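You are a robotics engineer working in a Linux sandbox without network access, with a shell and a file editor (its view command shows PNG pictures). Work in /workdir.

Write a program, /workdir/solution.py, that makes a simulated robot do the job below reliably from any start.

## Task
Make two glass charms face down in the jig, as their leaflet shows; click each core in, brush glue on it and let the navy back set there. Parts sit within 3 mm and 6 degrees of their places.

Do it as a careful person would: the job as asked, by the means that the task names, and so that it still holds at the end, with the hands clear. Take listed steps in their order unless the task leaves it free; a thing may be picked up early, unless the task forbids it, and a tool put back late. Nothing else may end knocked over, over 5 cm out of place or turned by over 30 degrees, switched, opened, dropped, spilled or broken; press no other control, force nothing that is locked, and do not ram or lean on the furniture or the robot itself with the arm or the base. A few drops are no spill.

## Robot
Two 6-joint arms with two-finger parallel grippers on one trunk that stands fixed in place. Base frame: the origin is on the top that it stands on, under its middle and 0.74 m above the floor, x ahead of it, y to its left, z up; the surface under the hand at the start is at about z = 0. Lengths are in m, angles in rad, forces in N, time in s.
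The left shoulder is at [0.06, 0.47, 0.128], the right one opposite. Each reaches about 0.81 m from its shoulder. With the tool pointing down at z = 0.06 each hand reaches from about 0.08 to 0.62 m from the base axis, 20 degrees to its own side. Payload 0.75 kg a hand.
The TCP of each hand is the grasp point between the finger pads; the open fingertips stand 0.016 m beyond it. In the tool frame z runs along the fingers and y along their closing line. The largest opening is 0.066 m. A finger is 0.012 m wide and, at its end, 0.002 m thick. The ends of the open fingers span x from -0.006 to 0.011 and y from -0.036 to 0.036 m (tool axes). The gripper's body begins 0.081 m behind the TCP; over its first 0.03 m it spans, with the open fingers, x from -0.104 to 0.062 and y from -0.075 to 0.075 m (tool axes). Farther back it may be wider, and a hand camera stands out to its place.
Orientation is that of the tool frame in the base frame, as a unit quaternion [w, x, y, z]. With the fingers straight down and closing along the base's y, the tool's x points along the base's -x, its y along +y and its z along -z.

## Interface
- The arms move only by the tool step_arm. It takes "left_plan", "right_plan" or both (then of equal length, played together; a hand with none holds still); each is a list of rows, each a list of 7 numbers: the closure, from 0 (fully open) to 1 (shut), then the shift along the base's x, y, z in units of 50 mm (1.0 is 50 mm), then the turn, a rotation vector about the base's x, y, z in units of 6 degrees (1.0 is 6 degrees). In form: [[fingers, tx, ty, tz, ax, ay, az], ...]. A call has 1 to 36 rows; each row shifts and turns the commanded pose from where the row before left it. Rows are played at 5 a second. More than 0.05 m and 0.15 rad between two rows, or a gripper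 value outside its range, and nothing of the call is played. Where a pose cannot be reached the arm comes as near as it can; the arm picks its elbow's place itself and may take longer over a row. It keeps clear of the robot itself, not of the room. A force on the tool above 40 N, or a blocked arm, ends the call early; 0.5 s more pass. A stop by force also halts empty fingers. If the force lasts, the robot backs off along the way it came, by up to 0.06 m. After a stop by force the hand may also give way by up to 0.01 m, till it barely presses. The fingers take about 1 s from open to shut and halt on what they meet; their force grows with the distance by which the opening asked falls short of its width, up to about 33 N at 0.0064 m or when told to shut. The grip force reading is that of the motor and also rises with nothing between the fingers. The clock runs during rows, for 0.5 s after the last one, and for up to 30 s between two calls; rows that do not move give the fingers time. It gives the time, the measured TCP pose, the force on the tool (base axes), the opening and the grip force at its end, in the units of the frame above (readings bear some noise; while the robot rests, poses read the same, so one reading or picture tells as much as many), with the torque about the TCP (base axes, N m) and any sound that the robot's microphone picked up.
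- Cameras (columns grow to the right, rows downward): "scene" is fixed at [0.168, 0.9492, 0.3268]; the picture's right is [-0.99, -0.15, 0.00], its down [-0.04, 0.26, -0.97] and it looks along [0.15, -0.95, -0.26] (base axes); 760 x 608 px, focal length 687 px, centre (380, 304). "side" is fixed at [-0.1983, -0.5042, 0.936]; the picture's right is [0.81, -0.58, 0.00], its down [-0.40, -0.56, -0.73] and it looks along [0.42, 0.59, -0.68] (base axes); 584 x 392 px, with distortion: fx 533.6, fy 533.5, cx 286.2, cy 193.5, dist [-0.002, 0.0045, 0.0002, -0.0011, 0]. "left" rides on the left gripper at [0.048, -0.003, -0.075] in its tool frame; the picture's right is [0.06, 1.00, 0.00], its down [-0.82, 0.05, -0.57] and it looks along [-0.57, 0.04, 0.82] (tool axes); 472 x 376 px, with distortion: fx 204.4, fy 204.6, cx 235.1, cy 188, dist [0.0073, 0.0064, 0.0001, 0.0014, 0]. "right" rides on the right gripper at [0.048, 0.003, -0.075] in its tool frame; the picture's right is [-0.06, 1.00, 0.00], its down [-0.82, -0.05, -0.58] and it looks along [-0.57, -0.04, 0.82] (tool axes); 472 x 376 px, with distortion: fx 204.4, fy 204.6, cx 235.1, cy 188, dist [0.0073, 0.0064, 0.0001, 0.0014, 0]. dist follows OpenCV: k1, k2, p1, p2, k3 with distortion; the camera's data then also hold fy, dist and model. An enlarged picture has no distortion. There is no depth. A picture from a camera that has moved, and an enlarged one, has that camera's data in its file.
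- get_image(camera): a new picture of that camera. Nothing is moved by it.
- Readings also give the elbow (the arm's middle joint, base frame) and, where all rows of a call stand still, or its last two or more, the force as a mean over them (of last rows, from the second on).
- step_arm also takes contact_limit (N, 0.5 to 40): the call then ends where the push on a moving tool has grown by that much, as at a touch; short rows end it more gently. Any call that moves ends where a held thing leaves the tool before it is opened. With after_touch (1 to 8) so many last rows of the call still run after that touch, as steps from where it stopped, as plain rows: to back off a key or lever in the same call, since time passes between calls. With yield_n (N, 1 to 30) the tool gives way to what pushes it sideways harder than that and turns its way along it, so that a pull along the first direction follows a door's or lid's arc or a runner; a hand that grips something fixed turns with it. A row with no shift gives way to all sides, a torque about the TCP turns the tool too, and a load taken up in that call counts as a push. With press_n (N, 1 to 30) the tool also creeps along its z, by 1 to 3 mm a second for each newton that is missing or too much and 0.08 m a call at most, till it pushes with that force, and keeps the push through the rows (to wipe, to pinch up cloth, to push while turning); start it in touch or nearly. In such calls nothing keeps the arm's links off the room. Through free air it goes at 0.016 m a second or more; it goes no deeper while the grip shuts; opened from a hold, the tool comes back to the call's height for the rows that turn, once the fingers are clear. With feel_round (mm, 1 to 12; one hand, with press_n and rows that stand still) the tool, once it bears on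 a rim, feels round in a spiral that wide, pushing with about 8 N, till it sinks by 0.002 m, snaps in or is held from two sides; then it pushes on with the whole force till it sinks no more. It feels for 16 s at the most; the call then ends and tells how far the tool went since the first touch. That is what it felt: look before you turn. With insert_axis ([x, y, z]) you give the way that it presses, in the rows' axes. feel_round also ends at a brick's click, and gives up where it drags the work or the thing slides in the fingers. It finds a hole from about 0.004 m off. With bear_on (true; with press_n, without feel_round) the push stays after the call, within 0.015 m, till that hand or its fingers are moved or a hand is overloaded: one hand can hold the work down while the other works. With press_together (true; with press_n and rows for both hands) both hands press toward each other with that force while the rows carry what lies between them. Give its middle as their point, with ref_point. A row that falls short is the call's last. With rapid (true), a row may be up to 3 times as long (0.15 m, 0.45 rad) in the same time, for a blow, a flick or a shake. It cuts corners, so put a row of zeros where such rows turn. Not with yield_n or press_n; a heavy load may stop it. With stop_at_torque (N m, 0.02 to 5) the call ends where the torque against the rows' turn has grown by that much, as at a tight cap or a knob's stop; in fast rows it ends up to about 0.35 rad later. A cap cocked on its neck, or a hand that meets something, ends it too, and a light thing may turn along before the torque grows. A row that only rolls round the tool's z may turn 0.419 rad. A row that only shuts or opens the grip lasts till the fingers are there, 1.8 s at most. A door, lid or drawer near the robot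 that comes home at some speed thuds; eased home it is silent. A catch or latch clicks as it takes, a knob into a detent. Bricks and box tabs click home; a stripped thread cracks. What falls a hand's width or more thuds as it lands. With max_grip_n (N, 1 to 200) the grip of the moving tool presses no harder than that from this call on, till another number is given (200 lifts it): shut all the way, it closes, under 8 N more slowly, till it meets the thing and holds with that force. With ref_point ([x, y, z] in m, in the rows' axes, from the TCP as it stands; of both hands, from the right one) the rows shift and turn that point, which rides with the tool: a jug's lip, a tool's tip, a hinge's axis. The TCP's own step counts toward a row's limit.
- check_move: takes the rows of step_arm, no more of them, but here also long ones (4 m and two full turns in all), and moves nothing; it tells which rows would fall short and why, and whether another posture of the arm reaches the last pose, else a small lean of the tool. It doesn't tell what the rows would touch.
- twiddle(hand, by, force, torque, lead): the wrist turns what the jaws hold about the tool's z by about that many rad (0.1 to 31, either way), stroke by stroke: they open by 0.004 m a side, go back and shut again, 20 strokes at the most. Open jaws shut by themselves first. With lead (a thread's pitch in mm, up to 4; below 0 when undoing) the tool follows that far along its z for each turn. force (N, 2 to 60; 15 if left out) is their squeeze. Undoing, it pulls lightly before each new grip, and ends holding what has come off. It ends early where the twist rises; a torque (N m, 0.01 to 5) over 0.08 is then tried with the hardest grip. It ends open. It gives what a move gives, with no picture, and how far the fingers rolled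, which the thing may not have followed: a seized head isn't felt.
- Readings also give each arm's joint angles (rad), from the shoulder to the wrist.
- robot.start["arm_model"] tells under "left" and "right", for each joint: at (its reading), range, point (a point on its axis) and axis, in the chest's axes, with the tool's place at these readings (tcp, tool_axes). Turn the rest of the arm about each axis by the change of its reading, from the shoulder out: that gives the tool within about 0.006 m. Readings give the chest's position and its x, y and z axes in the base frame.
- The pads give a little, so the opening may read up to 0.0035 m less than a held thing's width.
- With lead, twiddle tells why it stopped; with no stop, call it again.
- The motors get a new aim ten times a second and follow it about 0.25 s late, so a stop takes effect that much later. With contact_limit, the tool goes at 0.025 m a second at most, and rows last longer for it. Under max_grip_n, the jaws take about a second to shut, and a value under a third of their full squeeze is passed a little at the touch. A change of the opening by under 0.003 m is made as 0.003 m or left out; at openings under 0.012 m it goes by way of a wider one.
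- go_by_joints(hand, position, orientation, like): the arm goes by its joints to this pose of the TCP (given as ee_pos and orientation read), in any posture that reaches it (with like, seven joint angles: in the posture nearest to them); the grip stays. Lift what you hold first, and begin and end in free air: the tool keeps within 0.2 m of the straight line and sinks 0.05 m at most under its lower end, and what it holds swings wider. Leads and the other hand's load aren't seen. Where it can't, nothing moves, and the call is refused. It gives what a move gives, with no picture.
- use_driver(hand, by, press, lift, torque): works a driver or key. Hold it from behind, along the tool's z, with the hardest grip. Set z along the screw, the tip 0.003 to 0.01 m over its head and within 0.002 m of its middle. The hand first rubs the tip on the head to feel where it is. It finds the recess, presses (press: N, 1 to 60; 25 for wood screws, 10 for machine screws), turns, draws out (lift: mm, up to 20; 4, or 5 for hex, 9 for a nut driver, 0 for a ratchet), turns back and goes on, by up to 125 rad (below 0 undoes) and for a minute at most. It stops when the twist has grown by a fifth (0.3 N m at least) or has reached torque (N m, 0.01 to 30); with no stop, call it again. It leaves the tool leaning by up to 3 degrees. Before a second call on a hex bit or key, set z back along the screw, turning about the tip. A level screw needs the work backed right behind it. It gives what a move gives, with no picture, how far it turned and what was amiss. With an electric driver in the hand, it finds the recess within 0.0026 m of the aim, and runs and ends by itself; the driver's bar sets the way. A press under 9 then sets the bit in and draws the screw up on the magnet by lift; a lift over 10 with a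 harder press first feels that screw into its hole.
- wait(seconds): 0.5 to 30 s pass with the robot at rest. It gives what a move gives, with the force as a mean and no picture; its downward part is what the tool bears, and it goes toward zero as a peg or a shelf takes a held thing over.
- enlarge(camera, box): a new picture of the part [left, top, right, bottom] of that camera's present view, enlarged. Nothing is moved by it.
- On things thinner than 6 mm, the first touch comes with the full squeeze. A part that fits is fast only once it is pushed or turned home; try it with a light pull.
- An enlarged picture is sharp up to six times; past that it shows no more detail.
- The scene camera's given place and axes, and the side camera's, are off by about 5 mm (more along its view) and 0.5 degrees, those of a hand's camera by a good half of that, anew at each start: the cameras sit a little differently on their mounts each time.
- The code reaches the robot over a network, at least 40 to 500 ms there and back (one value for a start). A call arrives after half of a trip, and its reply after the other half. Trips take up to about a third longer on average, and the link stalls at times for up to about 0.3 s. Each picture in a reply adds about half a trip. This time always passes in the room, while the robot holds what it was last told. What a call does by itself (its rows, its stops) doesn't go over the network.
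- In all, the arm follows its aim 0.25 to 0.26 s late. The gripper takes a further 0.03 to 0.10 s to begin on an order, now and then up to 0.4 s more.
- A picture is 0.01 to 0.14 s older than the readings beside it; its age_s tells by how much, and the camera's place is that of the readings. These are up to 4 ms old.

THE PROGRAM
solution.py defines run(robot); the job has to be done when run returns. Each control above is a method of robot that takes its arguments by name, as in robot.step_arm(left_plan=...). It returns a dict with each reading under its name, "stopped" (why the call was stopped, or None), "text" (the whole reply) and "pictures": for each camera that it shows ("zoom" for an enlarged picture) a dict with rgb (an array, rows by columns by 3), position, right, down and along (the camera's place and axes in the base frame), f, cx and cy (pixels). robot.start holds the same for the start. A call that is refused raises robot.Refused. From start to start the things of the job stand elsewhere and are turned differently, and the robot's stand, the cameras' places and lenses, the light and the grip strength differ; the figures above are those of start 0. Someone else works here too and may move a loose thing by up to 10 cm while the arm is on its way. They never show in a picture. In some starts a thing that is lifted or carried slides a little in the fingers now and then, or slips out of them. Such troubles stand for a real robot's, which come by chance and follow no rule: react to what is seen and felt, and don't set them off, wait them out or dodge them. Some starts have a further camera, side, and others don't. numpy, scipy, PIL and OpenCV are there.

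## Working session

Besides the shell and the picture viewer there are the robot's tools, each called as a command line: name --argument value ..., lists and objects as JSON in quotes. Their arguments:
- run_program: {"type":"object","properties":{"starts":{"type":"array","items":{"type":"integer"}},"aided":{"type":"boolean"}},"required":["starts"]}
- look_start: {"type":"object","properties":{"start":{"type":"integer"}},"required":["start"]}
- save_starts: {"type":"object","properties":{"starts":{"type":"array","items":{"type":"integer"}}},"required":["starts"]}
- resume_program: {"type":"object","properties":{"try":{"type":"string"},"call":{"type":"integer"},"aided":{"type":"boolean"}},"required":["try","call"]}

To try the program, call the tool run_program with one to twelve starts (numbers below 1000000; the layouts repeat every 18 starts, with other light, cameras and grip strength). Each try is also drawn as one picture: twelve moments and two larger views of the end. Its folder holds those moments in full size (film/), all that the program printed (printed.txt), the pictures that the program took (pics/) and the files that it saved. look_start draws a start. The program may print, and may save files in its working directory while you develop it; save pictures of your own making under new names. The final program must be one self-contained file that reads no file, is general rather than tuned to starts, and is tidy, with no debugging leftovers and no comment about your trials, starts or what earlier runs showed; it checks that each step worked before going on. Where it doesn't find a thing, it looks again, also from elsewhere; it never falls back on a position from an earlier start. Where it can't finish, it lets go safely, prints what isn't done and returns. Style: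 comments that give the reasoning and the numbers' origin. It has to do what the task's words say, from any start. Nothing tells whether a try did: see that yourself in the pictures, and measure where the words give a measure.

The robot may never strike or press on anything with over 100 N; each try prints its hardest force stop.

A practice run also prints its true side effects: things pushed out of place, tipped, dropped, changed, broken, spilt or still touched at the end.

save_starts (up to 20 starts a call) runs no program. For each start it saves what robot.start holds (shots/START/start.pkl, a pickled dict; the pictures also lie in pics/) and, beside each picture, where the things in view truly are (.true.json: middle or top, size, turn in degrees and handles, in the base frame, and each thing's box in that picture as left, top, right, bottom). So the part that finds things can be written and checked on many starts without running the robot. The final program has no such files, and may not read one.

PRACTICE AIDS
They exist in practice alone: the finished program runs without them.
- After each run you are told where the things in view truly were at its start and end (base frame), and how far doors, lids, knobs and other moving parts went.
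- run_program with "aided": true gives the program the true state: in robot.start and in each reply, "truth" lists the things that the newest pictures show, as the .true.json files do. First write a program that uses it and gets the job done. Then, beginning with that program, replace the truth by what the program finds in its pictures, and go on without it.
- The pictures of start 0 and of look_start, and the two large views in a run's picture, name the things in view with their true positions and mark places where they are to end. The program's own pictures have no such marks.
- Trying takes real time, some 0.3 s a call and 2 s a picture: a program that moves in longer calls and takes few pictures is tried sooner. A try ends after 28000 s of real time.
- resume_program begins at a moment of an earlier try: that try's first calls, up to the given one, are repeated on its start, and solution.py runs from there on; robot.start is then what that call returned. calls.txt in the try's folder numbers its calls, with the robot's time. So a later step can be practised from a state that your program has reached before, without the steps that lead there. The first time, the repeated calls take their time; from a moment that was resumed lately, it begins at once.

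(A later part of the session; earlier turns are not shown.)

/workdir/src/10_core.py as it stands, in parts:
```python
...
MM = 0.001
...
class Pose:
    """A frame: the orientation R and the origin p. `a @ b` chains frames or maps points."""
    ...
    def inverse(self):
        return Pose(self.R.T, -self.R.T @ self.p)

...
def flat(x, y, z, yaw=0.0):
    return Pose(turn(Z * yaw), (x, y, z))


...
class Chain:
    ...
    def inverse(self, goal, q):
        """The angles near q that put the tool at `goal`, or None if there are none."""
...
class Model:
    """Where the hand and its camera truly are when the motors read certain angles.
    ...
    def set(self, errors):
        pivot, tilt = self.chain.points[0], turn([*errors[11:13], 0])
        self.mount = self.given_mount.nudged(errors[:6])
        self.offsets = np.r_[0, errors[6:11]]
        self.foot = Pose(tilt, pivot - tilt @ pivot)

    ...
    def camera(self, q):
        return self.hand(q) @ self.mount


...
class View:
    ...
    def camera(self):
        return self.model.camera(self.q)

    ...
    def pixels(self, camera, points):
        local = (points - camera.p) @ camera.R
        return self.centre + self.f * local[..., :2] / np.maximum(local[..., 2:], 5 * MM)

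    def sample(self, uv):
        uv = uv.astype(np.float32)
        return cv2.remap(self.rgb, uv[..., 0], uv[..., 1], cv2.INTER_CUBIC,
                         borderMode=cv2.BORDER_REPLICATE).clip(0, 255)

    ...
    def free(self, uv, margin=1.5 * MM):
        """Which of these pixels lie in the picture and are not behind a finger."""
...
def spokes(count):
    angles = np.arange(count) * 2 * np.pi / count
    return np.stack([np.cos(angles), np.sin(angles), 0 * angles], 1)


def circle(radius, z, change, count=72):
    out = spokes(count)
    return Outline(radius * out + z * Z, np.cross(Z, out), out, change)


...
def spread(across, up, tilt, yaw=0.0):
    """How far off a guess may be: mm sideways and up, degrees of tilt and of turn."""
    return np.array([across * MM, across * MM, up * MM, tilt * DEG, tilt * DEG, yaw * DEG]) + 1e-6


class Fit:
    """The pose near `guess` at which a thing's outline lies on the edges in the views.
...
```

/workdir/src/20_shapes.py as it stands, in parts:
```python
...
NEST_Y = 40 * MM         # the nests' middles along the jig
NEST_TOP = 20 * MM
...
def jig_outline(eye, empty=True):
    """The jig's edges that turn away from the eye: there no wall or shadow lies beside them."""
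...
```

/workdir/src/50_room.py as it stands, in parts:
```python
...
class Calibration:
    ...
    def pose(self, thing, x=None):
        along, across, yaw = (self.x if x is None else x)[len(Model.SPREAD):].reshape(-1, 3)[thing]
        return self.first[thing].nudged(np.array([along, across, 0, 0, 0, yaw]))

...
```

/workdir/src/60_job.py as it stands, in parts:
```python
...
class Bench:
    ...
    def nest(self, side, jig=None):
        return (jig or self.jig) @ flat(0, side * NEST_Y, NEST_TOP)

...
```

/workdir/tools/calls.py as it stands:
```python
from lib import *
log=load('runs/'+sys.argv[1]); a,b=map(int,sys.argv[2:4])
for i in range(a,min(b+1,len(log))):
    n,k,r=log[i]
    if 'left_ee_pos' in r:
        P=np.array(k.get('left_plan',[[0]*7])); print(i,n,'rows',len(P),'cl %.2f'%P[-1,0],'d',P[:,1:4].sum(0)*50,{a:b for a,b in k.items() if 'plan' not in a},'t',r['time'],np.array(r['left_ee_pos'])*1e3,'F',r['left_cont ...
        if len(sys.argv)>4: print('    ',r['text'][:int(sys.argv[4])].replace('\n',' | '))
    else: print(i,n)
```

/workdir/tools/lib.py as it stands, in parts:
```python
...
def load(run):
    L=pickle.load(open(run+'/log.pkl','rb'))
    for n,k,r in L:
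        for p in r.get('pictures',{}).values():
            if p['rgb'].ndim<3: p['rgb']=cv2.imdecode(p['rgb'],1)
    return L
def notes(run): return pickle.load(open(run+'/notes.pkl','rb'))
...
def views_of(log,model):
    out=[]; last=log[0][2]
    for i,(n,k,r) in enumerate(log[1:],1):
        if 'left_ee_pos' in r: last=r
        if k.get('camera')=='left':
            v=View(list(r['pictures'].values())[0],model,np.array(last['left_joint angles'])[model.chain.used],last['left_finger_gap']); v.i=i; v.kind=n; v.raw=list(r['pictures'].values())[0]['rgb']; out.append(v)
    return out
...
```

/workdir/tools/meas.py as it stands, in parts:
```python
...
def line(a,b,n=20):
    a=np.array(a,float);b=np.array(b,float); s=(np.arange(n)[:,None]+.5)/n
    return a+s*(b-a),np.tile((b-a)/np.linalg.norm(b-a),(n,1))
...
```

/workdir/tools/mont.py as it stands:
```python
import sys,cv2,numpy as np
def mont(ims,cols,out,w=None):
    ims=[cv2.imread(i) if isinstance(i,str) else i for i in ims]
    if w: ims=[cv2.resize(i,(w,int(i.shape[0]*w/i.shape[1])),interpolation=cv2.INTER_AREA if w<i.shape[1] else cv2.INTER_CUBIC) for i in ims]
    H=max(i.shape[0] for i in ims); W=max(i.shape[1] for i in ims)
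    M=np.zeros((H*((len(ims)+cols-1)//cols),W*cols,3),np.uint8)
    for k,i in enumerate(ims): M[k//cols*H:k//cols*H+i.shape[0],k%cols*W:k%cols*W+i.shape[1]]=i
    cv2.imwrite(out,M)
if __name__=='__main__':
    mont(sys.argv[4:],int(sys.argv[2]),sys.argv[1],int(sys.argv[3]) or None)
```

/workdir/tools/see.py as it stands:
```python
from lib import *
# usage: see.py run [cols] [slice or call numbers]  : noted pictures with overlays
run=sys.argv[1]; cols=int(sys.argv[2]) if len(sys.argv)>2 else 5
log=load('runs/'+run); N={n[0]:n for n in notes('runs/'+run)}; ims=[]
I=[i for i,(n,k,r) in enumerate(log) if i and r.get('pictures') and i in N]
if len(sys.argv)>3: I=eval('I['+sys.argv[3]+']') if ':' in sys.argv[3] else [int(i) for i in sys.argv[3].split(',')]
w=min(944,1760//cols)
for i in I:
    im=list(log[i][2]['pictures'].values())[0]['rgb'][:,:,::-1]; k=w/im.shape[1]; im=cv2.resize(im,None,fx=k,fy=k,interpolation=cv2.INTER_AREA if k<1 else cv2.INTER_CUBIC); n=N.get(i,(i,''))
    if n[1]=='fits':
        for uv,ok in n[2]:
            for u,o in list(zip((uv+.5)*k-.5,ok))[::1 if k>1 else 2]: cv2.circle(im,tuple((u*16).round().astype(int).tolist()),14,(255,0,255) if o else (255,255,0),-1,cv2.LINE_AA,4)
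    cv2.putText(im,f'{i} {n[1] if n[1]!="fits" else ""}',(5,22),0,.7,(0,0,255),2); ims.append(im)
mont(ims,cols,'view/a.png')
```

run_program --starts '[15,10]' --aided true

```text
start 15: the program ran to its end; ended at 587 s after 242 calls; force stops 0; side effects: none; picture: runs/020_start15/film.png
truly, at the start (base frame, m): brass bezel middle [0.417, 0.176, 0.004], turned 149.0 degrees; glass cabochon middle [0.22, 0.432, 0.018], turned -110.0 degrees; picture disc middle [0.27, 0.339, 0.019], turned -110.0 degrees; navy card back middle [0.338, 0.314, 0.019], turned -110.0 degrees; brass bezel middle [0.148, 0.194, 0.004], turned -136.0 degrees; glass cabochon middle [0.228, -0.063, 0.018], turned -100.0 degrees; picture disc middle [0.319, -0.008, 0.019], turned -100.0 degrees; navy card back middle [0.39, -0.02, 0.019], turned -100.0 degrees; inked core middle [0.295, 0.404, 0.02], turned -110.0 degrees; inked core middle [0.307, -0.077, 0.02], turned -100.0 degrees; album page middle [0.375, -0.463, 0.017], turned -90.0 degrees; album page middle [0.375, -0.551, 0.017], turned -90.0 degrees; album front cover middle [0.375, -0.375, 0.018], turned -90.0 degrees; album leaflet middle [0.559, -0.375, 0.133], turned -90.0 degrees; page board middle [0.375, -0.375, 0.008], turned -90.0 degrees; nut board middle [0.245, -0.525, 0.004], turned -90.0 degrees
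truly, at the end (base frame, m): brass bezel middle [0.294, 0.12, 0.024], turned -90.0 degrees; glass cabochon middle [0.284, 0.2, 0.02], turned -91.0 degrees; picture disc middle [0.284, 0.201, 0.024], turned -91.0 degrees; navy card back middle [0.338, 0.314, 0.019], turned -110.0 degrees; brass bezel middle [0.294, 0.2, 0.024], turned -92.0 degrees; glass cabochon middle [0.284, 0.12, 0.02], turned -86.0 degrees; picture disc middle [0.284, 0.12, 0.024], turned -91.0 degrees; navy card back middle [0.39, -0.02, 0.019], turned -100.0 degrees; inked core middle [0.284, 0.2, 0.026], turned -91.0 degrees; inked core middle [0.284, 0.12, 0.026], turned -90.0 degrees; right layer board middle [0.308, -0.041, 0.022], turned -100.0 degrees; album page middle [0.375, -0.463, 0.017], turned -90.0 degrees; album page middle [0.375, -0.551, 0.017], turned -90.0 degrees; album front cover middle [0.375, -0.375, 0.018], turned -90.0 degrees; album leaflet middle [0.559, -0.375, 0.133], turned -90.0 degrees; brush glue middle [0.371, -0.088, 0.068], turned -100.0 degrees
03 [ 1.9 -0.5  4.6]
   after: bezel [-0.51  0.28 -0.  ] 0.67 tab -1 0.55
   TRUE gla(284,200 y-91 t0 z23) pic(284,200 y-91 t0 z24) bra(294,200 y-92 t0 z28)
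picture -1 [ 0.44 -0.02  0.57] 1.0 yaw -135 lean 0
   pick miss [0.21 0.1  0.04] gap 0.0372
   rose [ 0.96 -0.82 34.02] [ 0.   33.72  8.34  0.    3.92  0.  ]
   bezel on nest [-0.17 -0.34 -0.  ] 0.78
   jig [ 0.14 -0.11  0.39] 0.68 held moved [-0.19  0.02  0.21] [ 0.09  0.49 -0.  ] 0.58
   miss [-0.08  0.1   0.16] over 4.7936449043983895 [ 1.9 -2.3  4.3]
   after: bezel [-0.36  1.19  0.  ] 0.38 tab -3 0.39
   TRUE bra(294,120 y-91 t0 z28) gla(285,119 y-86 t0 z23) pic(285,119 y-92 t0 z24)
core 1 [-0.02 -0.26 -0.01] 0.93 yaw -45 lean 0
   pick miss [-0.29  0.1   0.18] gap 0.037
   rose [ 0.2   1.51 37.98] [ 0.   29.1  10.73  0.    4.79  0.  ]
   bezel on nest [ 0.87  0.6  -0.  ] 0.4
   jig [-0.03 -0.04  0.19] 0.81 held moved [ 0.03 -0.05  1.21] [-0.2  -0.88  0.  ] 0.8
   miss [ 0.28 -0.11 -0.65] over 3.6826068478556055 [ 1.6 -0.3  4.1]
   after: bezel [-0.07  0.57 -0.  ] 0.58 tab -1 0.55
   TRUE gla(284,200 y-91 t0 z23) pic(284,201 y-91 t0 z24) bra(294,200 y-92 t0 z28) ink(285,200 y-91 t0 z29)
core -1 [ 0.36  0.   -0.04] 0.99 yaw -45 lean 20
   pick miss [0.24 0.07 0.07] gap 0.0372
   rose [ 0.88 -0.51 31.43] [ 0.   32.9  10.31  0.    4.95  0.  ]
   bezel on nest [-0.24 -0.23 -0.  ] 0.73
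   jig [-0.14  0.23  0.08] 0.99 held moved [-1.35  0.07  0.79] [ 0.39  4.67 -0.  ] 0.49
   miss [ 0.02  0.49 -0.61] over 3.7128759647542724 [ 1.  -0.1  5.5]
   after: bezel [ 0.61  0.69 -0.  ] 0.6 tab 0 0.51
   TRUE bra(295,121 y-90 t0 z28) gla(285,121 y-86 t0 z23) pic(285,121 y-91 t0 z24) ink(285,121 y-90 t0 z29)
press 5 [ 0.9  -0.72  8.63] [-0.7  1.7  9.9] 550.5 None []
press 10 [ 0.92 -0.76  8.62] [ 1.8  1.1 15.9] 552.4 None []
press 18 [ 0.91 -1.3   7.48] [-0.4  2.9 22.4] 554.3 None ['heard: snap']
press 26 [ 1.25 -1.71  7.43] [-1.5  4.9 28.9] 556.2 None []
   after: bezel [-0.54  0.23 -0.  ] 0.57 tab -2 0.55
   TRUE gla(284,200 y-91 t0 z23) pic(284,201 y-91 t0 z24) bra(294,200 y-92 t0 z28) ink(284,200 y-91 t0 z28)
press 5 [ 0.14 -0.4   8.45] [ 2.  -0.9 14. ] 575.1 None []
press 10 [ 0.03 -0.45  8.42] [ 2.4 -1.8 14. ] 577.0 None []
press 18 [ 0.27 -0.71  7.61] [ 1.   1.3 23.7] 578.9 None ['heard: snap']
press 26 [ 0.17 -0.86  7.58] [-3.2  8.5 28.9] 580.8 None []
   after: bezel [0.22 1.65 0.  ] 0.53 tab -3 0.53
   TRUE bra(294,120 y-90 t0 z28) gla(284,120 y-86 t0 z23) pic(284,120 y-91 t0 z24) ink(284,120 y-90 t0 z28)

start 10: the program ran to its end; ended at 303 s after 123 calls; force stops 0; side effects: none; picture: runs/020_start10/film.png
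truly, at the start (base frame, m): brass bezel middle [0.408, 0.092, 0.004], turned -137.0 degrees; glass cabochon middle [0.212, 0.45, 0.018], turned -88.0 degrees; picture disc middle [0.294, 0.383, 0.019], turned -88.0 degrees; navy card back middle [0.366, 0.385, 0.019], turned -88.0 degrees; brass bezel middle [0.144, 0.102, 0.004], turned 92.0 degrees; glass cabochon middle [0.25, -0.08, 0.018], turned -90.0 degrees; picture disc middle [0.33, -0.01, 0.019], turned -90.0 degrees; navy card back middle [0.402, -0.01, 0.019], turned -90.0 degrees; inked core middle [0.292, 0.453, 0.02], turned -88.0 degrees; inked core middle [0.33, -0.08, 0.02], turned -90.0 degrees; album page middle [0.375, -0.463, 0.017], turned -90.0 degrees; album page middle [0.375, -0.551, 0.017], turned -90.0 degrees; album front cover middle [0.375, -0.375, 0.018], turned -90.0 degrees; album leaflet middle [0.559, -0.375, 0.133], turned -90.0 degrees; page board middle [0.375, -0.375, 0.008], turned -90.0 degrees; nut board middle [0.245, -0.525, 0.004], turned -90.0 degrees
truly, at the end (base frame, m): brass bezel middle [0.294, 0.12, 0.024], turned -90.0 degrees; glass cabochon middle [0.285, 0.199, 0.02], turned -96.0 degrees; picture disc middle [0.294, 0.383, 0.019], turned -88.0 degrees; navy card back middle [0.366, 0.385, 0.019], turned -88.0 degrees; brass bezel middle [0.295, 0.2, 0.024], turned -86.0 degrees; glass cabochon middle [0.25, -0.081, 0.018], turned -88.0 degrees; picture disc middle [0.33, -0.01, 0.019], turned -90.0 degrees; navy card back middle [0.402, -0.01, 0.019], turned -90.0 degrees; inked core middle [0.292, 0.453, 0.02], turned -88.0 degrees; inked core middle [0.33, -0.08, 0.02], turned -90.0 degrees; right layer board middle [0.325, -0.045, 0.022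], turned -90.0 degrees; brush glue middle [0.395, -0.08, 0.068], turned -90.0 degrees; album page middle [0.375, -0.463, 0.017], turned -90.0 degrees; spine strap middle [0.235, -0.199, 0.021], turned -90.0 degrees; album page middle [0.375, -0.551, 0.017], turned -90.0 degrees; album front cover middle [0.375, -0.375, 0.018], turned -90.0 degrees
100.74  -0.13] 1 tab -180 0.52 0.82
   again [ 0.3   0.03 -0.08] 1 0.89
   pick miss [-0.28  0.62  0.1 ] gap 0.0423
   rose [-0.74 -0.56 35.  ] [ 0.   28.87 13.97  0.    6.51  0.  ]
   jig [0.14 0.1  0.64] 0.93 held moved [ 0.45 -0.59 -1.  ] [ 0.24  1.15 -0.  ] 0.69
   miss [-0.35 -0.05 -0.67] down [-0.17 -0.56  3.09] [ 1.6 -1.3  4.2]
   after: bezel [ 0.69  0.71 -0.  ] 0.44 tab 3 0.49
   TRUE bra(294,200 y-86 t0 z28)
bezel [392.36  94.21  -0.75] 0 tab -46 0.55 0.92
   again [-0.35  0.86  0.27] 1 0.78
   pick miss [-0.35  0.36  0.35] gap 0.0418
   rose [-0.36 -0.4  32.91] [ 0.   31.07 14.08  0.    7.8   0.  ]
   jig [0.09 0.36 0.36] 0.88 held moved [ 0.27 -0.41 -0.6 ] [-0.14  1.6   0.  ] 0.78
   miss [0.31 0.56 0.13] down [-0.5  -0.39  2.57] [0.3 0.9 4.3]
   after: bezel [ 1.19  0.11 -0.  ] 0.42 tab 0 0.46
   TRUE bra(294,120 y-90 t0 z28)
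glass 1 [-0.69 -0.68  1.25] 1.0 yaw -15 lean 0
   pick miss [ 1.12  0.01 -0.16] gap 0.0374
   rose [ 2.04 -0.48 38.02] [ 0.   27.81 13.35  0.    9.32  0.  ]
   bezel on nest [ 0.97  0.7  -0.  ] 0.32
   jig [-0.34 -0.19  0.99] 0.76 held moved [ 0.01 -0.11  2.2 ] [ 0.14  3.46 -0.  ] 0.84
   miss [-0.49 -0.09  0.25] over 1.4400998484301675 [1.  0.4 4.2]
   after: bezel [ 0.42 -0.6  -0.  ] 0.61 tab 5 0.52
   TRUE gla(285,199 y-96 t0 z23) bra(295,200 y-86 t0 z28)
glass -1 [-0.04 -0.2   1.38] 1.0 yaw -60 lean 5
   pick miss [-0.36  0.27  0.42] gap 0.0371
   rose [ 0.41 -0.51 35.78] [ 0.   32.34 10.69  0.    7.14  0.  ]
Traceback (most recent call last):
  File "solution.py", line 1177, in run
    try: experiment(rec)
         ~~~~~~~~~~^^^^^
  File "solution.py", line 1194, in experiment
    for side in SIDES: J.set_disc(side,kind)
                       ~~~~~~~~~~^^^^^^^^^^^
  File "solution.py", line 1152, in set_disc
    bezel, held = self.aim(side, held, kind.outline)
                  ~~~~~~~~^^^^^^^^^^^^^^^^^^^^^^^^^^
  File "solution.py", line 1067, in aim
    self.hover(tool.shifted(40 * MM * Z + 30 * MM * ahead))
    ~~~~~~~~~~^^^^^^^^^^^^^^^^^^^^^^^^^^^^^^^^^^^^^^^^^^^^^
  File "solution.py", line 927, in hover
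    self.go(above)
    ~~~~~~~^^^^^^^
  File "solution.py", line 920, in go
    return arm.follow([arm.q] + up + down)
           ~~~~~~~~~~^^^^^^^^^^^^^^^^^^^^^
  File "solution.py", line 693, in follow
    if not self.play(poses):
           ~~~~~~~~~^^^^^^^
  File "solution.py", line 675, in play
    raise Dropped("the held thing has left the fingers")
<run_path>.Dropped: the held thing has left the fingers
```

```bash
cd /workdir && python tools/calls.py 020_start10 112 124; cat runs/020_start10/printed.txt | head -30; cat runs/020_start15/printed.txt | head -60
```

```text
112 step_arm rows 17 cl 0.00 d [ -0.8   0.7 -11.1] {} t 267.4 [247.5 -86.8  59.8] F [3.7, -9.4, 3.1] 0.066 0.0  
113 enlarge
114 step_arm rows 1 cl 0.21 d [0. 0. 0.] {} t 269.7 [247.4 -86.2  59.3] F [2.9, -10.5, 3.1] 0.0512 0.0  
115 step_arm rows 17 cl 0.21 d [  0.   -2.  -28.1] {} t 274.0 [247.5 -89.   36.5] F [-4.0, 14.3, 0.3] 0.0512 0.1  
116 step_arm rows 17 cl 0.21 d [-0.   1.2 -5.3] {} t 278.3 [247.1 -87.7  29.6] F [0.6, -3.0, 2.8] 0.0512 0.0  
117 step_arm rows 17 cl 0.21 d [ 0.3 -0.1  1. ] {} t 282.5 [247.  -86.8  28.4] F [0.0, -4.1, 1.3] 0.0512 0.1  
118 step_arm rows 17 cl 0.21 d [ 0.3 -0.6  1.7] {} t 286.8 [247.7 -89.5  33.7] F [3.0, -6.0, 2.8] 0.0512 0.0  
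119 step_arm rows 17 cl 0.21 d [-0.1  1.  -1.5] {} t 291.1 [248.1 -86.5  27.7] F [0.5, -1.9, 2.2] 0.0512 0.1  
120 step_arm rows 17 cl 0.21 d [-0.3 -0.8  2.1] {} t 295.3 [247.9 -88.1  30.8] F [3.2, -9.2, 2.5] 0.0512 0.0  
121 step_arm rows 1 cl 1.00 d [0. 0. 0.] {'max_grip_n': 4} t 297.4 [246.6 -87.8  29.9] F [-5.2, 17.2, -0.2] 0.0371 5.4  
122 step_arm rows 8 cl 1.00 d [ 0.8 -2.4 58.3] {} t 299.8 [246.8 -88.7  65.7] F [0.3, -0.8, -6.1] 0.0371 5.6  
123 step_arm rows 7 cl 1.00 d [ 52.5 175.9  14.3] {} t 302.6 [284.4 -19.6  87.6] F [-3.4, 8.0, -2.7] 0.0073 0.0 stopped in row 4 (left hand): the held thing left the tool; the commanded pose is now the measured one 
cal [ -1.36   1.26   0.34  -1.3   -0.28  -2.21  -9.03   1.13  30.73  26.41 -22.87  -4.66  11.48 -19.35 -11.12 -11.07   0.06   0.44  -1.06  -0.63   0.27  -0.73]
bezel [392.   94.5   0. ] 0.728024
bezel [144.5 102.    0. ] 0.5193529
bezel [144.3  100.74  -0.13] 1 tab -180 0.52 0.82
   again [ 0.3   0.03 -0.08] 1 0.89
   pick miss [-0.28  0.62  0.1 ] gap 0.0423
   rose [-0.74 -0.56 35.  ] [ 0.   28.87 13.97  0.    6.51  0.  ]
   jig [0.14 0.1  0.64] 0.93 held moved [ 0.45 -0.59 -1.  ] [ 0.24  1.15 -0.  ] 0.69
   miss [-0.35 -0.05 -0.67] down [-0.17 -0.56  3.09] [ 1.6 -1.3  4.2]
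   after: bezel [ 0.69  0.71 -0.  ] 0.44 tab 3 0.49
   TRUE bra(294,200 y-86 t0 z28)
bezel [392.36  94.21  -0.75] 0 tab -46 0.55 0.92
   again [-0.35  0.86  0.27] 1 0.78
   pick miss [-0.35  0.36  0.35] gap 0.0418
   rose [-0.36 -0.4  32.91] [ 0.   31.07 14.08  0.    7.8   0.  ]
   jig [0.09 0.36 0.36] 0.88 held moved [ 0.27 -0.41 -0.6 ] [-0.14  1.6   0.  ] 0.78
   miss [0.31 0.56 0.13] down [-0.5  -0.39  2.57] [0.3 0.9 4.3]
   after: bezel [ 1.19  0.11 -0.  ] 0.42 tab 0 0.46
   TRUE bra(294,120 y-90 t0 z28)
glass 1 [-0.69 -0.68  1.25] 1.0 yaw -15 lean 0
   pick miss [ 1.12  0.01 -0.16] gap 0.0374
   rose [ 2.04 -0.48 38.02] [ 0.   27.81 13.35  0.    9.32  0.  ]
   bezel on nest [ 0.97  0.7  -0.  ] 0.32
   jig [-0.34 -0.19  0.99] 0.76 held moved [ 0.01 -0.11  2.2 ] [ 0.14  3.46 -0.  ] 0.84
   miss [-0.49 -0.09  0.25] over 1.4400998484301675 [1.  0.4 4.2]
   after: bezel [ 0.42 -0.6  -0.  ] 0.61 tab 5 0.52
   TRUE gla(285,199 y-96 t0 z23) bra(295,200 y-86 t0 z28)
glass -1 [-0.04 -0.2   1.38] 1.0 yaw -60 lean 5
   pick miss [-0.36  0.27  0.42] gap 0.0371
   rose [ 0.41 -0.51 35.78] [ 0.   32.34 10.69  0.    7.14  0.  ]
cal [  3.06   0.38  -1.47  -1.22  -3.33  -2.56   1.53  -2.83 -61.15   1.11  37.41   7.14   0.93  19.    15.28  17.55   0.32  -0.43   2.01   0.21  -0.22   1.28]
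bezel [428.  193.5   0. ] 0.753071
bezel [147.5 205.5   0. ] 0.7043663
bezel [147.43 205.04  -0.5 ] 1 tab -44 0.47 0.7
   again [-0.16  0.23  0.52] 1 0.84
   pick miss [ 0.12 -0.4  -0.24] gap 0.0423
   rose [ 0.24 -1.25 37.35] [ 0.   27.05 13.54  0.    5.95  0.  ]
   jig [-0.23 -0.06  0.36] 0.9 held moved [ 0.58 -0.12 -0.72] [ 0.18  1.64 -0.  ] 0.81
   miss [ 0.43  0.24 -0.39] down [-0.81  0.21  2.89] [ 0.5 -0.4  4.6]
   after: bezel [-0.25  0.03  0.  ] 0.65 tab 0 0.5
   TRUE bra(294,200 y-91 t0 z28)
bezel [428.07 193.62  -0.53] 0 tab -121 0.57 0.86
   again [ 0.17 -0.26 -0.97] 0 0.69
   pick miss [-0.33  0.88  0.26] gap 0.0425
   rose [ 0.91 -0.75 33.95] [ 0.   31.87 11.22  0.    5.82  0.  ]
   jig [-0.35  0.38  0.05] 0.86 held moved [ 0.82  0.15 -2.37] [ 0.4  3.5 -0. ] 0.76
   miss [ 0.12 -0.51  0.1 ] down [-0.04 -0.63  4.08] [ 2.2 -2.   4.7]
   after: bezel [ 0.18 -0.22  0.  ] 0.71 tab -1 0.5
   TRUE bra(294,120 y-91 t0 z28)
glass 1 [-0.79  0.26  1.4 ] 1.0 yaw -15 lean 0
   pick miss [ 0.11  0.95 -0.13] gap 0.0372
   rose [ 1.5  0.9 37.6] [ 0.   27.98 11.45  0.    5.69  0.  ]
   bezel on nest [ 1.07  0.52 -0.  ] 0.38
   jig [ 0.   -0.02  0.41] 0.83 held moved [-0.44 -0.04  1.67] [ 0.25  2.83 -0.  ] 0.8
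   miss [ 0.13 -0.14  0.18] over 1.8297198016931324 [1.3 0.7 3.8]
   after: bezel [-0.4   0.23  0.  ] 0.61 tab -1 0.45
   TRUE gla(284,200 y-91 t0 z23) bra(294,200 y-92 t0 z28)
glass -1 [0.18 0.03 0.7 ] 1.0 yaw -60 lean 0
   pick miss [-0.09  0.27 -0.37] gap 0.037
   rose [ 0.18 -0.8  34.39] [ 0.   33.29  8.73  0.    4.16  0.  ]
   bezel on nest [-1.34  0.39 -0.  ] 0.44
   jig [0.14 0.31 0.03] 0.7 held moved [-0.43  0.3   2.21] [ 0.16  3.29 -0.  ] 0.88
   miss [0.12 0.04 0.23] over 5.4688359592677935 [ 1.8 -2.8  2.8]
   after: bezel [-0.13 -0.29 -0.  ] 0.6 tab 0 0.55
   TRUE bra(294,120 y-91 t0 z28) gla(284,122 y-86 t14 z33)
picture 1 [-0.39  0.15  0.92] 1.0 yaw -45 lean 0
   pick miss [-0.43  0.24 -0.3 ] gap 0.0372
   rose [-0.38 -0.14 37.04] [ 0.   30.14  8.53  0.    4.06  0.  ]
   bezel on nest [ 0.93  0.56 -0.  ] 0.38
   jig [-0.09  0.14  0.27] 0.79 held moved [0.65 0.05 0.08] [ 0.   -0.53 -0.  ] 0.56
   miss [-0.12  0.12 -0.16] over 3.225717075481803 [ 1.9 -0.5  4.6]
   after: bezel [-0.51  0.28 -0.  ] 0.67 tab -1 0.55
   TRUE gla(284,200 y-91 t0 z23) pic(284,200 y-91 t0 z24) bra(294,200 y-92 t0 z28)
picture -1 [ 0.44 -0.02  0.57] 1.0 yaw -135 lean 0
   pick miss [0.21 0.1  0.04] gap 0.0372
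   rose [ 0.96 -0.82 34.02] [ 0.   33.72  8.34  0.    3.92  0.  ]
   bezel on nest [-0.17 -0.34 -0.  ] 0.78
   jig [ 0.14 -0.11  0.39] 0.68 held moved [-0.19  0.02  0.21] [ 0.09  0.49 -0.  ] 0.58
   miss [-0.08  0.1   0.16] over 4.7936449043983895 [ 1.9 -2.3  4.3]
   after: bezel [-0.36  1.19  0.  ] 0.38 tab -3 0.39
   TRUE bra(294,120 y-91 t0 z28) gla(285,119 y-86 t0 z23) pic(285,119 y-92 t0 z24)
core 1 [-0.02 -0.26 -0.01] 0.93 yaw -45 lean 0
   pick miss [-0.29  0.1   0.18] gap 0.037
   rose [ 0.2   1.51 37.98] [ 0.   29.1  10.73  0.    4.79  0.  ]
   bezel on nest [ 0.87  0.6  -0.  ] 0.4
   jig [-0.03 -0.04  0.19] 0.81 held moved [ 0.03 -0.05  1.21] [-0.2  -0.88  0.  ] 0.8
   miss [ 0.28 -0.11 -0.65] over 3.6826068478556055 [ 1.6 -0.3  4.1]
   after: bezel [-0.07  0.57 -0.  ] 0.58 tab -1 0.55
   TRUE gla(284,200 y-91 t0 z23) pic(284,201 y-91 t0 z24) bra(294,200 y-92 t0 z28) ink(285,200 y-91 t0 z29)
core -1 [ 0.36  0.   -0.04] 0.99 yaw -45 lean 20
```

```bash
cd /workdir && python tools/see.py 020_start15 6 && ls runs/020_start15 runs/020_start15/film
```

```text
runs/020_start15:
calls.txt
film
film.png
log.pkl
notes.pkl
pics
printed.txt
solution.py

runs/020_start15/film:
00_0s.png
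01_24s.png
02_52s.png
03_85s.png
04_112s.png
05_144s.png
06_196s.png
07_251s.png
08_318s.png
09_398s.png
10_495s.png
11_587s.png
```

View /workdir/view/a.png

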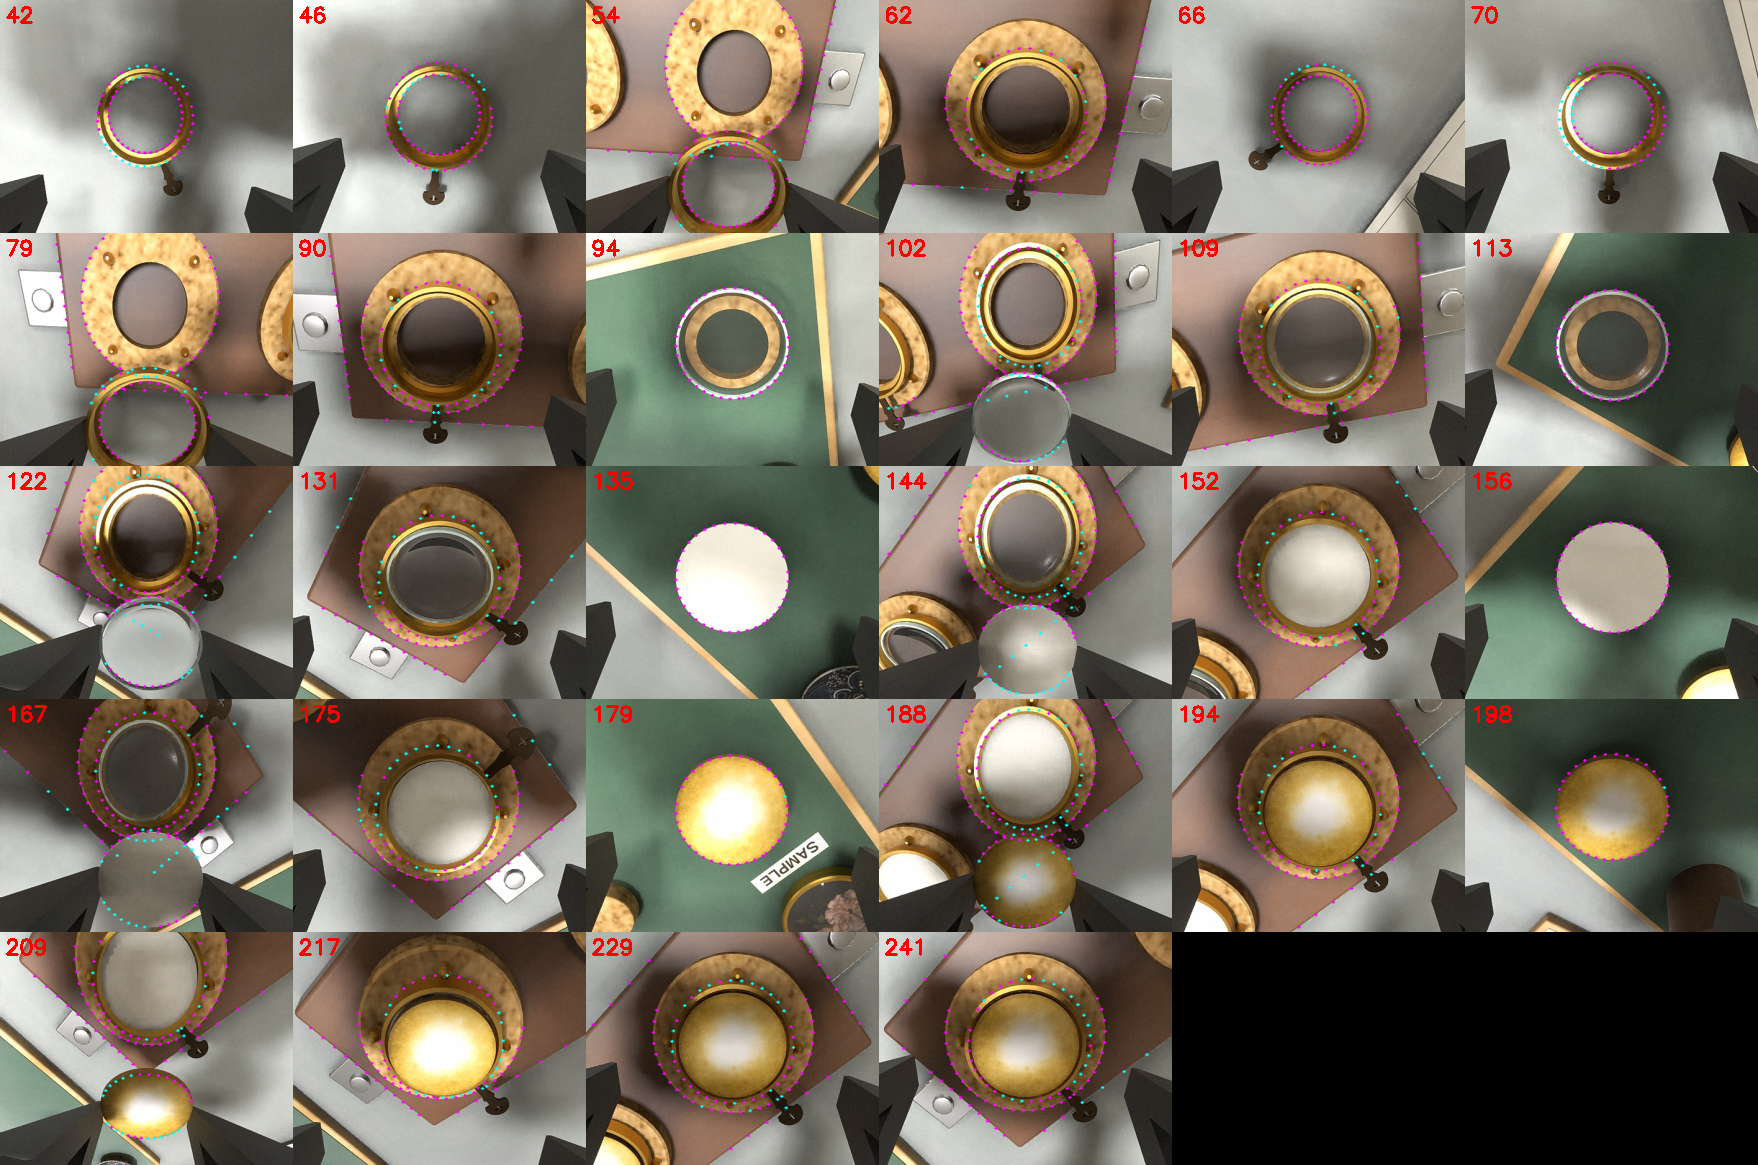

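```bash
cd /workdir && cat > tools/crop.py <<'E'
from lib import *
# usage: crop.py run cols calls [x0,y0,x1,y1 as shares] : raw pictures, cropped
run=sys.argv[1]; cols=int(sys.argv[2]); log=load('runs/'+run); ims=[]
b=[float(x) for x in sys.argv[4].split(',')] if len(sys.argv)>4 else [0,0,1,1]
for i in map(int,sys.argv[3].split(',')):
    im=list(log[i][2]['pictures'].values())[0]['rgb'][:,:,::-1]; h,w=im.shape[:2]; im=im[int(b[1]*h):int(b[3]*h),int(b[0]*w):int(b[2]*w)]
    k=1760/cols/im.shape[1]; im=cv2.resize(im,None,fx=k,fy=k,interpolation=cv2.INTER_CUBIC); cv2.putText(im,str(i),(5,22),0,.7,(0,0,255),2); ims.append(im)
print(h,w); mont(ims,cols,'view/a.png')
E
python tools/crop.py 020_start15 3 102,122,144,167,188,209 .25,0,.75,.65
```

```text
376 472
```

View /workdir/view/a.png

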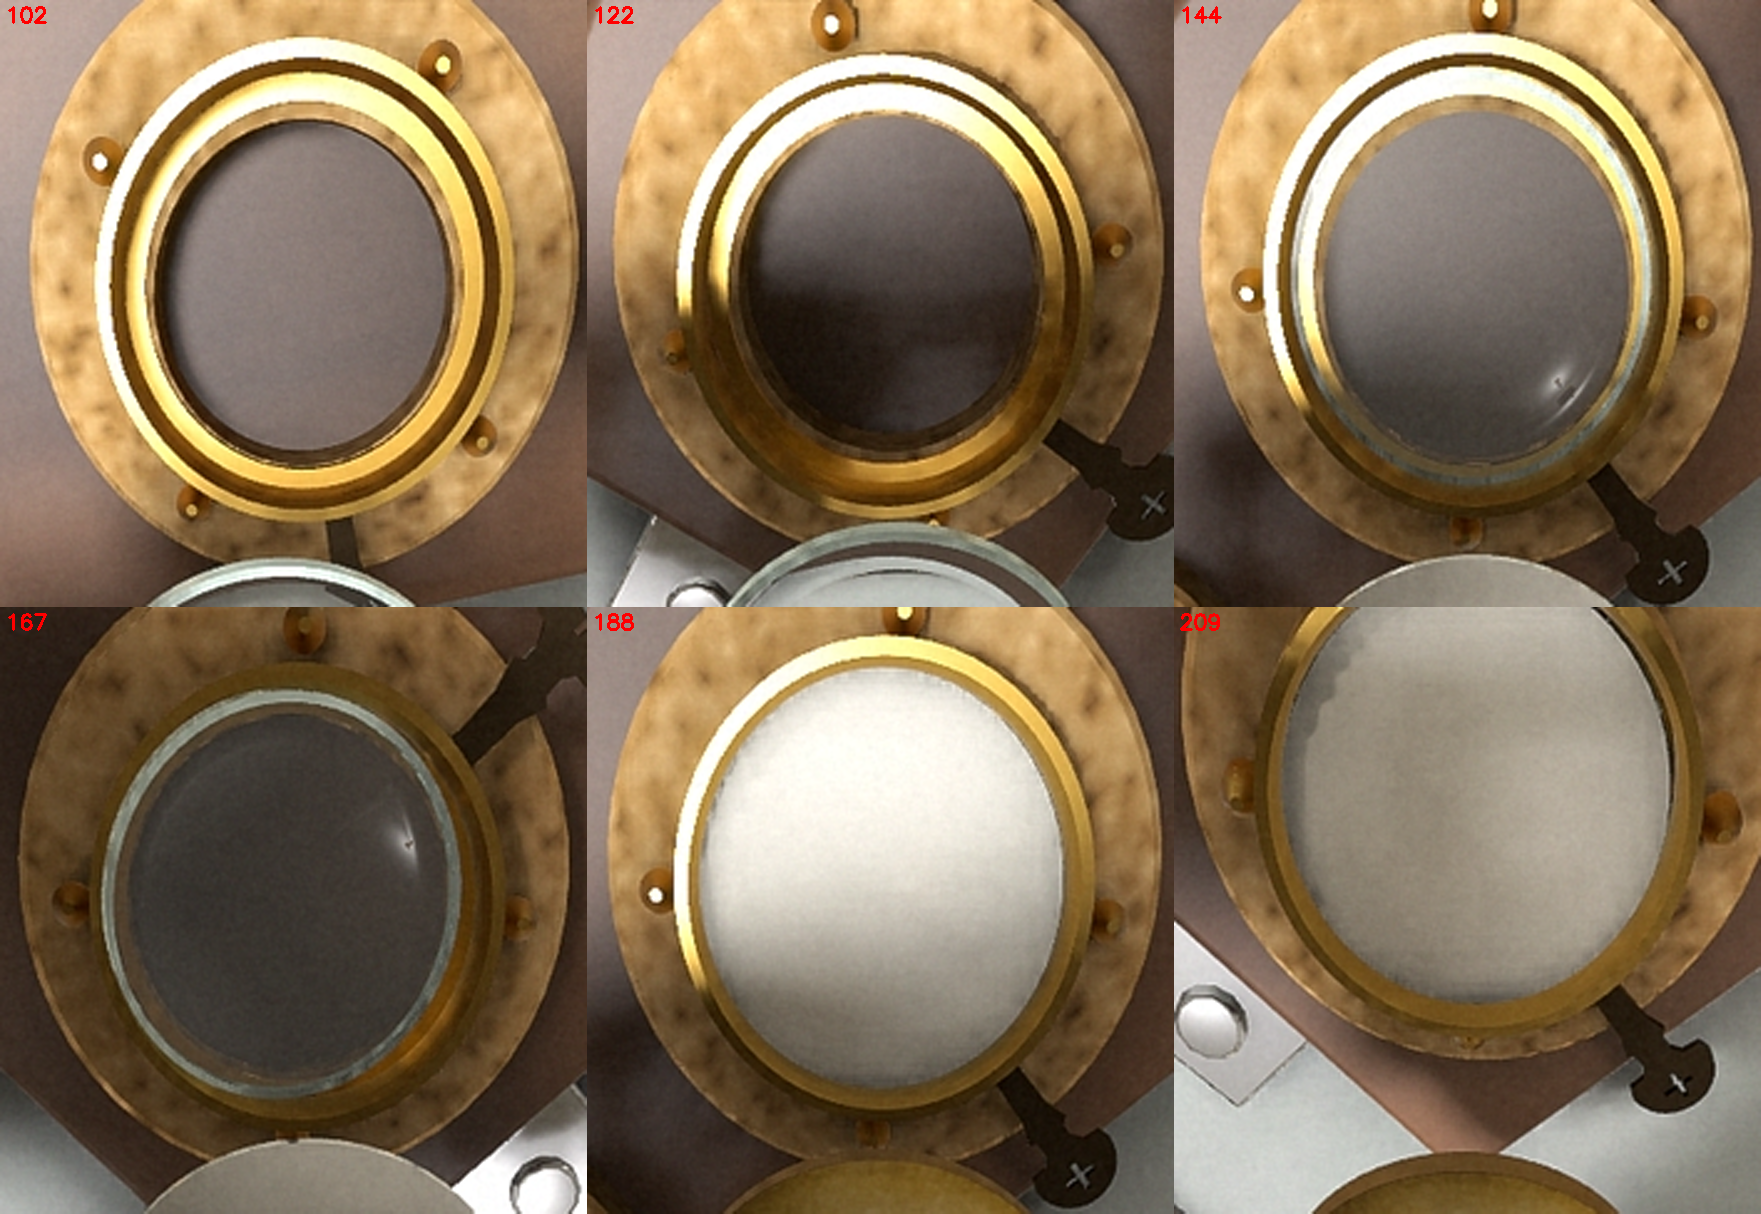

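```bash
cd /workdir && cat >> tools/lib.py <<'E'
def setup(run):
    """log, model, jig, dict call->view"""
    log=load('runs/'+run); N=notes('runs/'+run); c=next(n for n in N if n[0]=='cal'); m=Model(log[0][2]); m.set(c[1])
    return log,m,Pose(c[2],c[3]),{v.i:v for v in views_of(log,m)}
E
cat > tools/t11.py <<'E'
from lib import *
ims=[]
def strength(v,pose,R,Zs):
    out=np.zeros((len(Zs),len(R))); S=spokes(180); cam=v.camera
    for i,z in enumerate(Zs):
        P=pose@((R[:,None,None]*S+z*Z)*MM); uv=v.pixels(cam,P); c=np.log(v.sample(uv)+10); g=np.linalg.norm(np.gradient(c,axis=0),axis=2)
        f=v.free(uv); out[i]=(np.tanh(g/.03)*f).sum(1)/f.sum(1).clip(1)
    return out
R=np.arange(15.5,23,.05); Zs=np.arange(-1,9.1,.25)
groups={'empty':[('020_start15',62,1),('020_start15',90,-1),('020_start15',102,1),('020_start15',122,-1)],
 'glass':[('020_start15',109,1),('020_start15',144,1),('020_start15',167,-1)],
 'pic':[('020_start15',152,1),('020_start15',175,-1),('020_start15',188,1),('020_start15',209,-1)],
 'core':[('020_start15',194,1),('020_start15',217,-1)],'clicked':[('020_start15',229,1),('020_start15',241,-1)]}
log,m,jig,V=setup('020_start15')
def rim(eye):
    return circle(21.5*MM,7.8*MM,0,120)+circle(20.0*MM,7.8*MM,0,120)
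for name,L in groups.items():
    tot=0
    for _,i,side in L:
        v=V[i]; j=Fit([v],lambda e:jig_outline(e,False),jig,spread(.8,.6,0)); nest=j.pose@flat(0,side*NEST_Y,NEST_TOP)
        f=Fit([v],rim,nest,spread(.6,0,0)); print(name,i,(nest.inverse()@f.pose.p)*1e3,round(f.support,2),'eye',(nest.inverse()@v.camera.p)*1e3)
        tot=tot+strength(v,f.pose,R,Zs)/len(L)
    im=cv2.applyColorMap(cv2.resize((tot*255).clip(0,255).astype(np.uint8)[::-1],None,fx=5,fy=8,interpolation=cv2.INTER_CUBIC),cv2.COLORMAP_JET)
    for r in range(16,23): cv2.putText(im,str(r),(int((r-15.5)/.05*5)-8,12),0,.45,(255,255,255),1); cv2.line(im,(int((r-15.5)/.05*5+2),14),(int((r-15.5)/.05*5+2),20),(255,255,255))
    for z in range(0,9,2): cv2.putText(im,str(z),(2,int((9-z)/.25*8)+8),0,.45,(255,255,255),1)
    cv2.putText(im,name,(20,40),0,.6,(255,255,255),1); ims.append(im)
    pk=[(round(R[b],2),Zs[a],round(tot[a,b],2)) for a,b in zip(*np.nonzero((tot==cv2.dilate(tot,np.ones((9,9))))&(tot>.35)))]; print('   peaks',[tuple(map(float,p)) for p in pk])
mont(ims,2,'view/a.png')
E
python tools/t11.py
```

```text
empty 62 [-0.52  0.27  0.  ] 0.98 eye [-46.33  -3.82 134.68]
empty 90 [-0.   -0.51  0.  ] 0.97 eye [-48.87   2.19 132.52]
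empty 102 [-0.54  0.19  0.  ] 1.0 eye [-12.97   1.49 132.42]
empty 122 [-0.   -0.48  0.  ] 0.95 eye [-10.01  17.7  129.72]
   peaks [(20.95, -1.0, 0.61), (16.1, 0.75, 0.73), (17.2, 1.5, 0.9), (20.35, 1.75, 0.7), (21.65, 2.0, 0.65), (19.1, 2.25, 0.91), (16.0, 3.0, 0.75), (20.6, 4.0, 0.68), (22.05, 4.25, 0.66), (19.15, 6.75, 0.76), (20.15, 7.75, 0.97), (21.5, 7.75, 0.89), (18.65, 8.0, 0.68), (15.55, 9.0, 0.64)]
glass 109 [-0.56  0.32  0.  ] 0.98 eye [-43.6   11.32 138.4 ]
glass 144 [-0.68  0.31  0.  ] 0.98 eye [-11.6   10.96 131.29]
glass 167 [-0.22 -0.35 -0.  ] 0.87 eye [  9.2   14.88 135.04]
   peaks [(18.4, -0.75, 0.58), (20.2, 0.25, 0.83), (21.7, 2.0, 0.64), (17.2, 2.5, 0.74), (18.1, 3.0, 0.6), (19.45, 3.0, 0.89), (16.55, 4.5, 0.61), (17.7, 4.5, 0.6), (19.1, 6.25, 0.86), (16.95, 7.5, 0.64), (20.15, 7.75, 0.94), (21.5, 7.75, 0.87), (17.9, 8.75, 0.66)]
pic 152 [-0.47  0.11 -0.  ] 0.8 eye [-36.11  33.32 137.27]
pic 175 [-0.3  -0.41  0.  ] 0.96 eye [ 28.95  35.84 138.77]
pic 188 [-0.67  0.31  0.  ] 0.98 eye [-15.41   9.64 131.28]
pic 209 [-0.12 -0.4   0.  ] 0.92 eye [-31.48  31.19 110.4 ]
   peaks [(21.8, -1.0, 0.53), (22.6, -1.0, 0.5), (21.3, -0.25, 0.55), (20.15, 1.0, 0.68), (21.85, 4.5, 0.59), (19.0, 4.75, 0.87), (21.45, 7.75, 0.87), (20.05, 8.0, 0.85)]
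core 194 [-0.12  0.44 -0.  ] 0.95 eye [-37.8   32.46 136.91]
core 217 [ 0.31  0.76 -0.  ] 0.88 eye [-55.2   53.61 116.23]
   peaks [(17.5, -0.5, 0.47), (20.0, 0.25, 0.46), (18.0, 0.5, 0.49), (21.6, 1.5, 0.57), (20.35, 1.75, 0.48), (22.15, 3.0, 0.58), (21.7, 3.75, 0.56), (22.95, 4.75, 0.56), (20.55, 5.75, 0.63), (17.15, 6.0, 0.37), (20.9, 6.25, 0.62), (21.4, 7.75, 0.9), (22.8, 7.75, 0.44), (20.0, 8.25, 0.96), (19.1, 9.0, 0.86)]
clicked 229 [-0.65  0.28  0.  ] 0.99 eye [-32.59  28.32 128.42]
clicked 241 [-0.46  0.23  0.  ] 0.99 eye [-32.72  27.75 121.31]
   peaks [(18.6, -0.75, 0.53), (21.65, 2.5, 0.75), (21.0, 4.0, 0.84), (20.1, 7.75, 1.0), (21.5, 7.75, 0.86), (19.05, 8.0, 1.0), (17.7, 8.5, 0.45), (22.55, 8.5, 0.43)]
```

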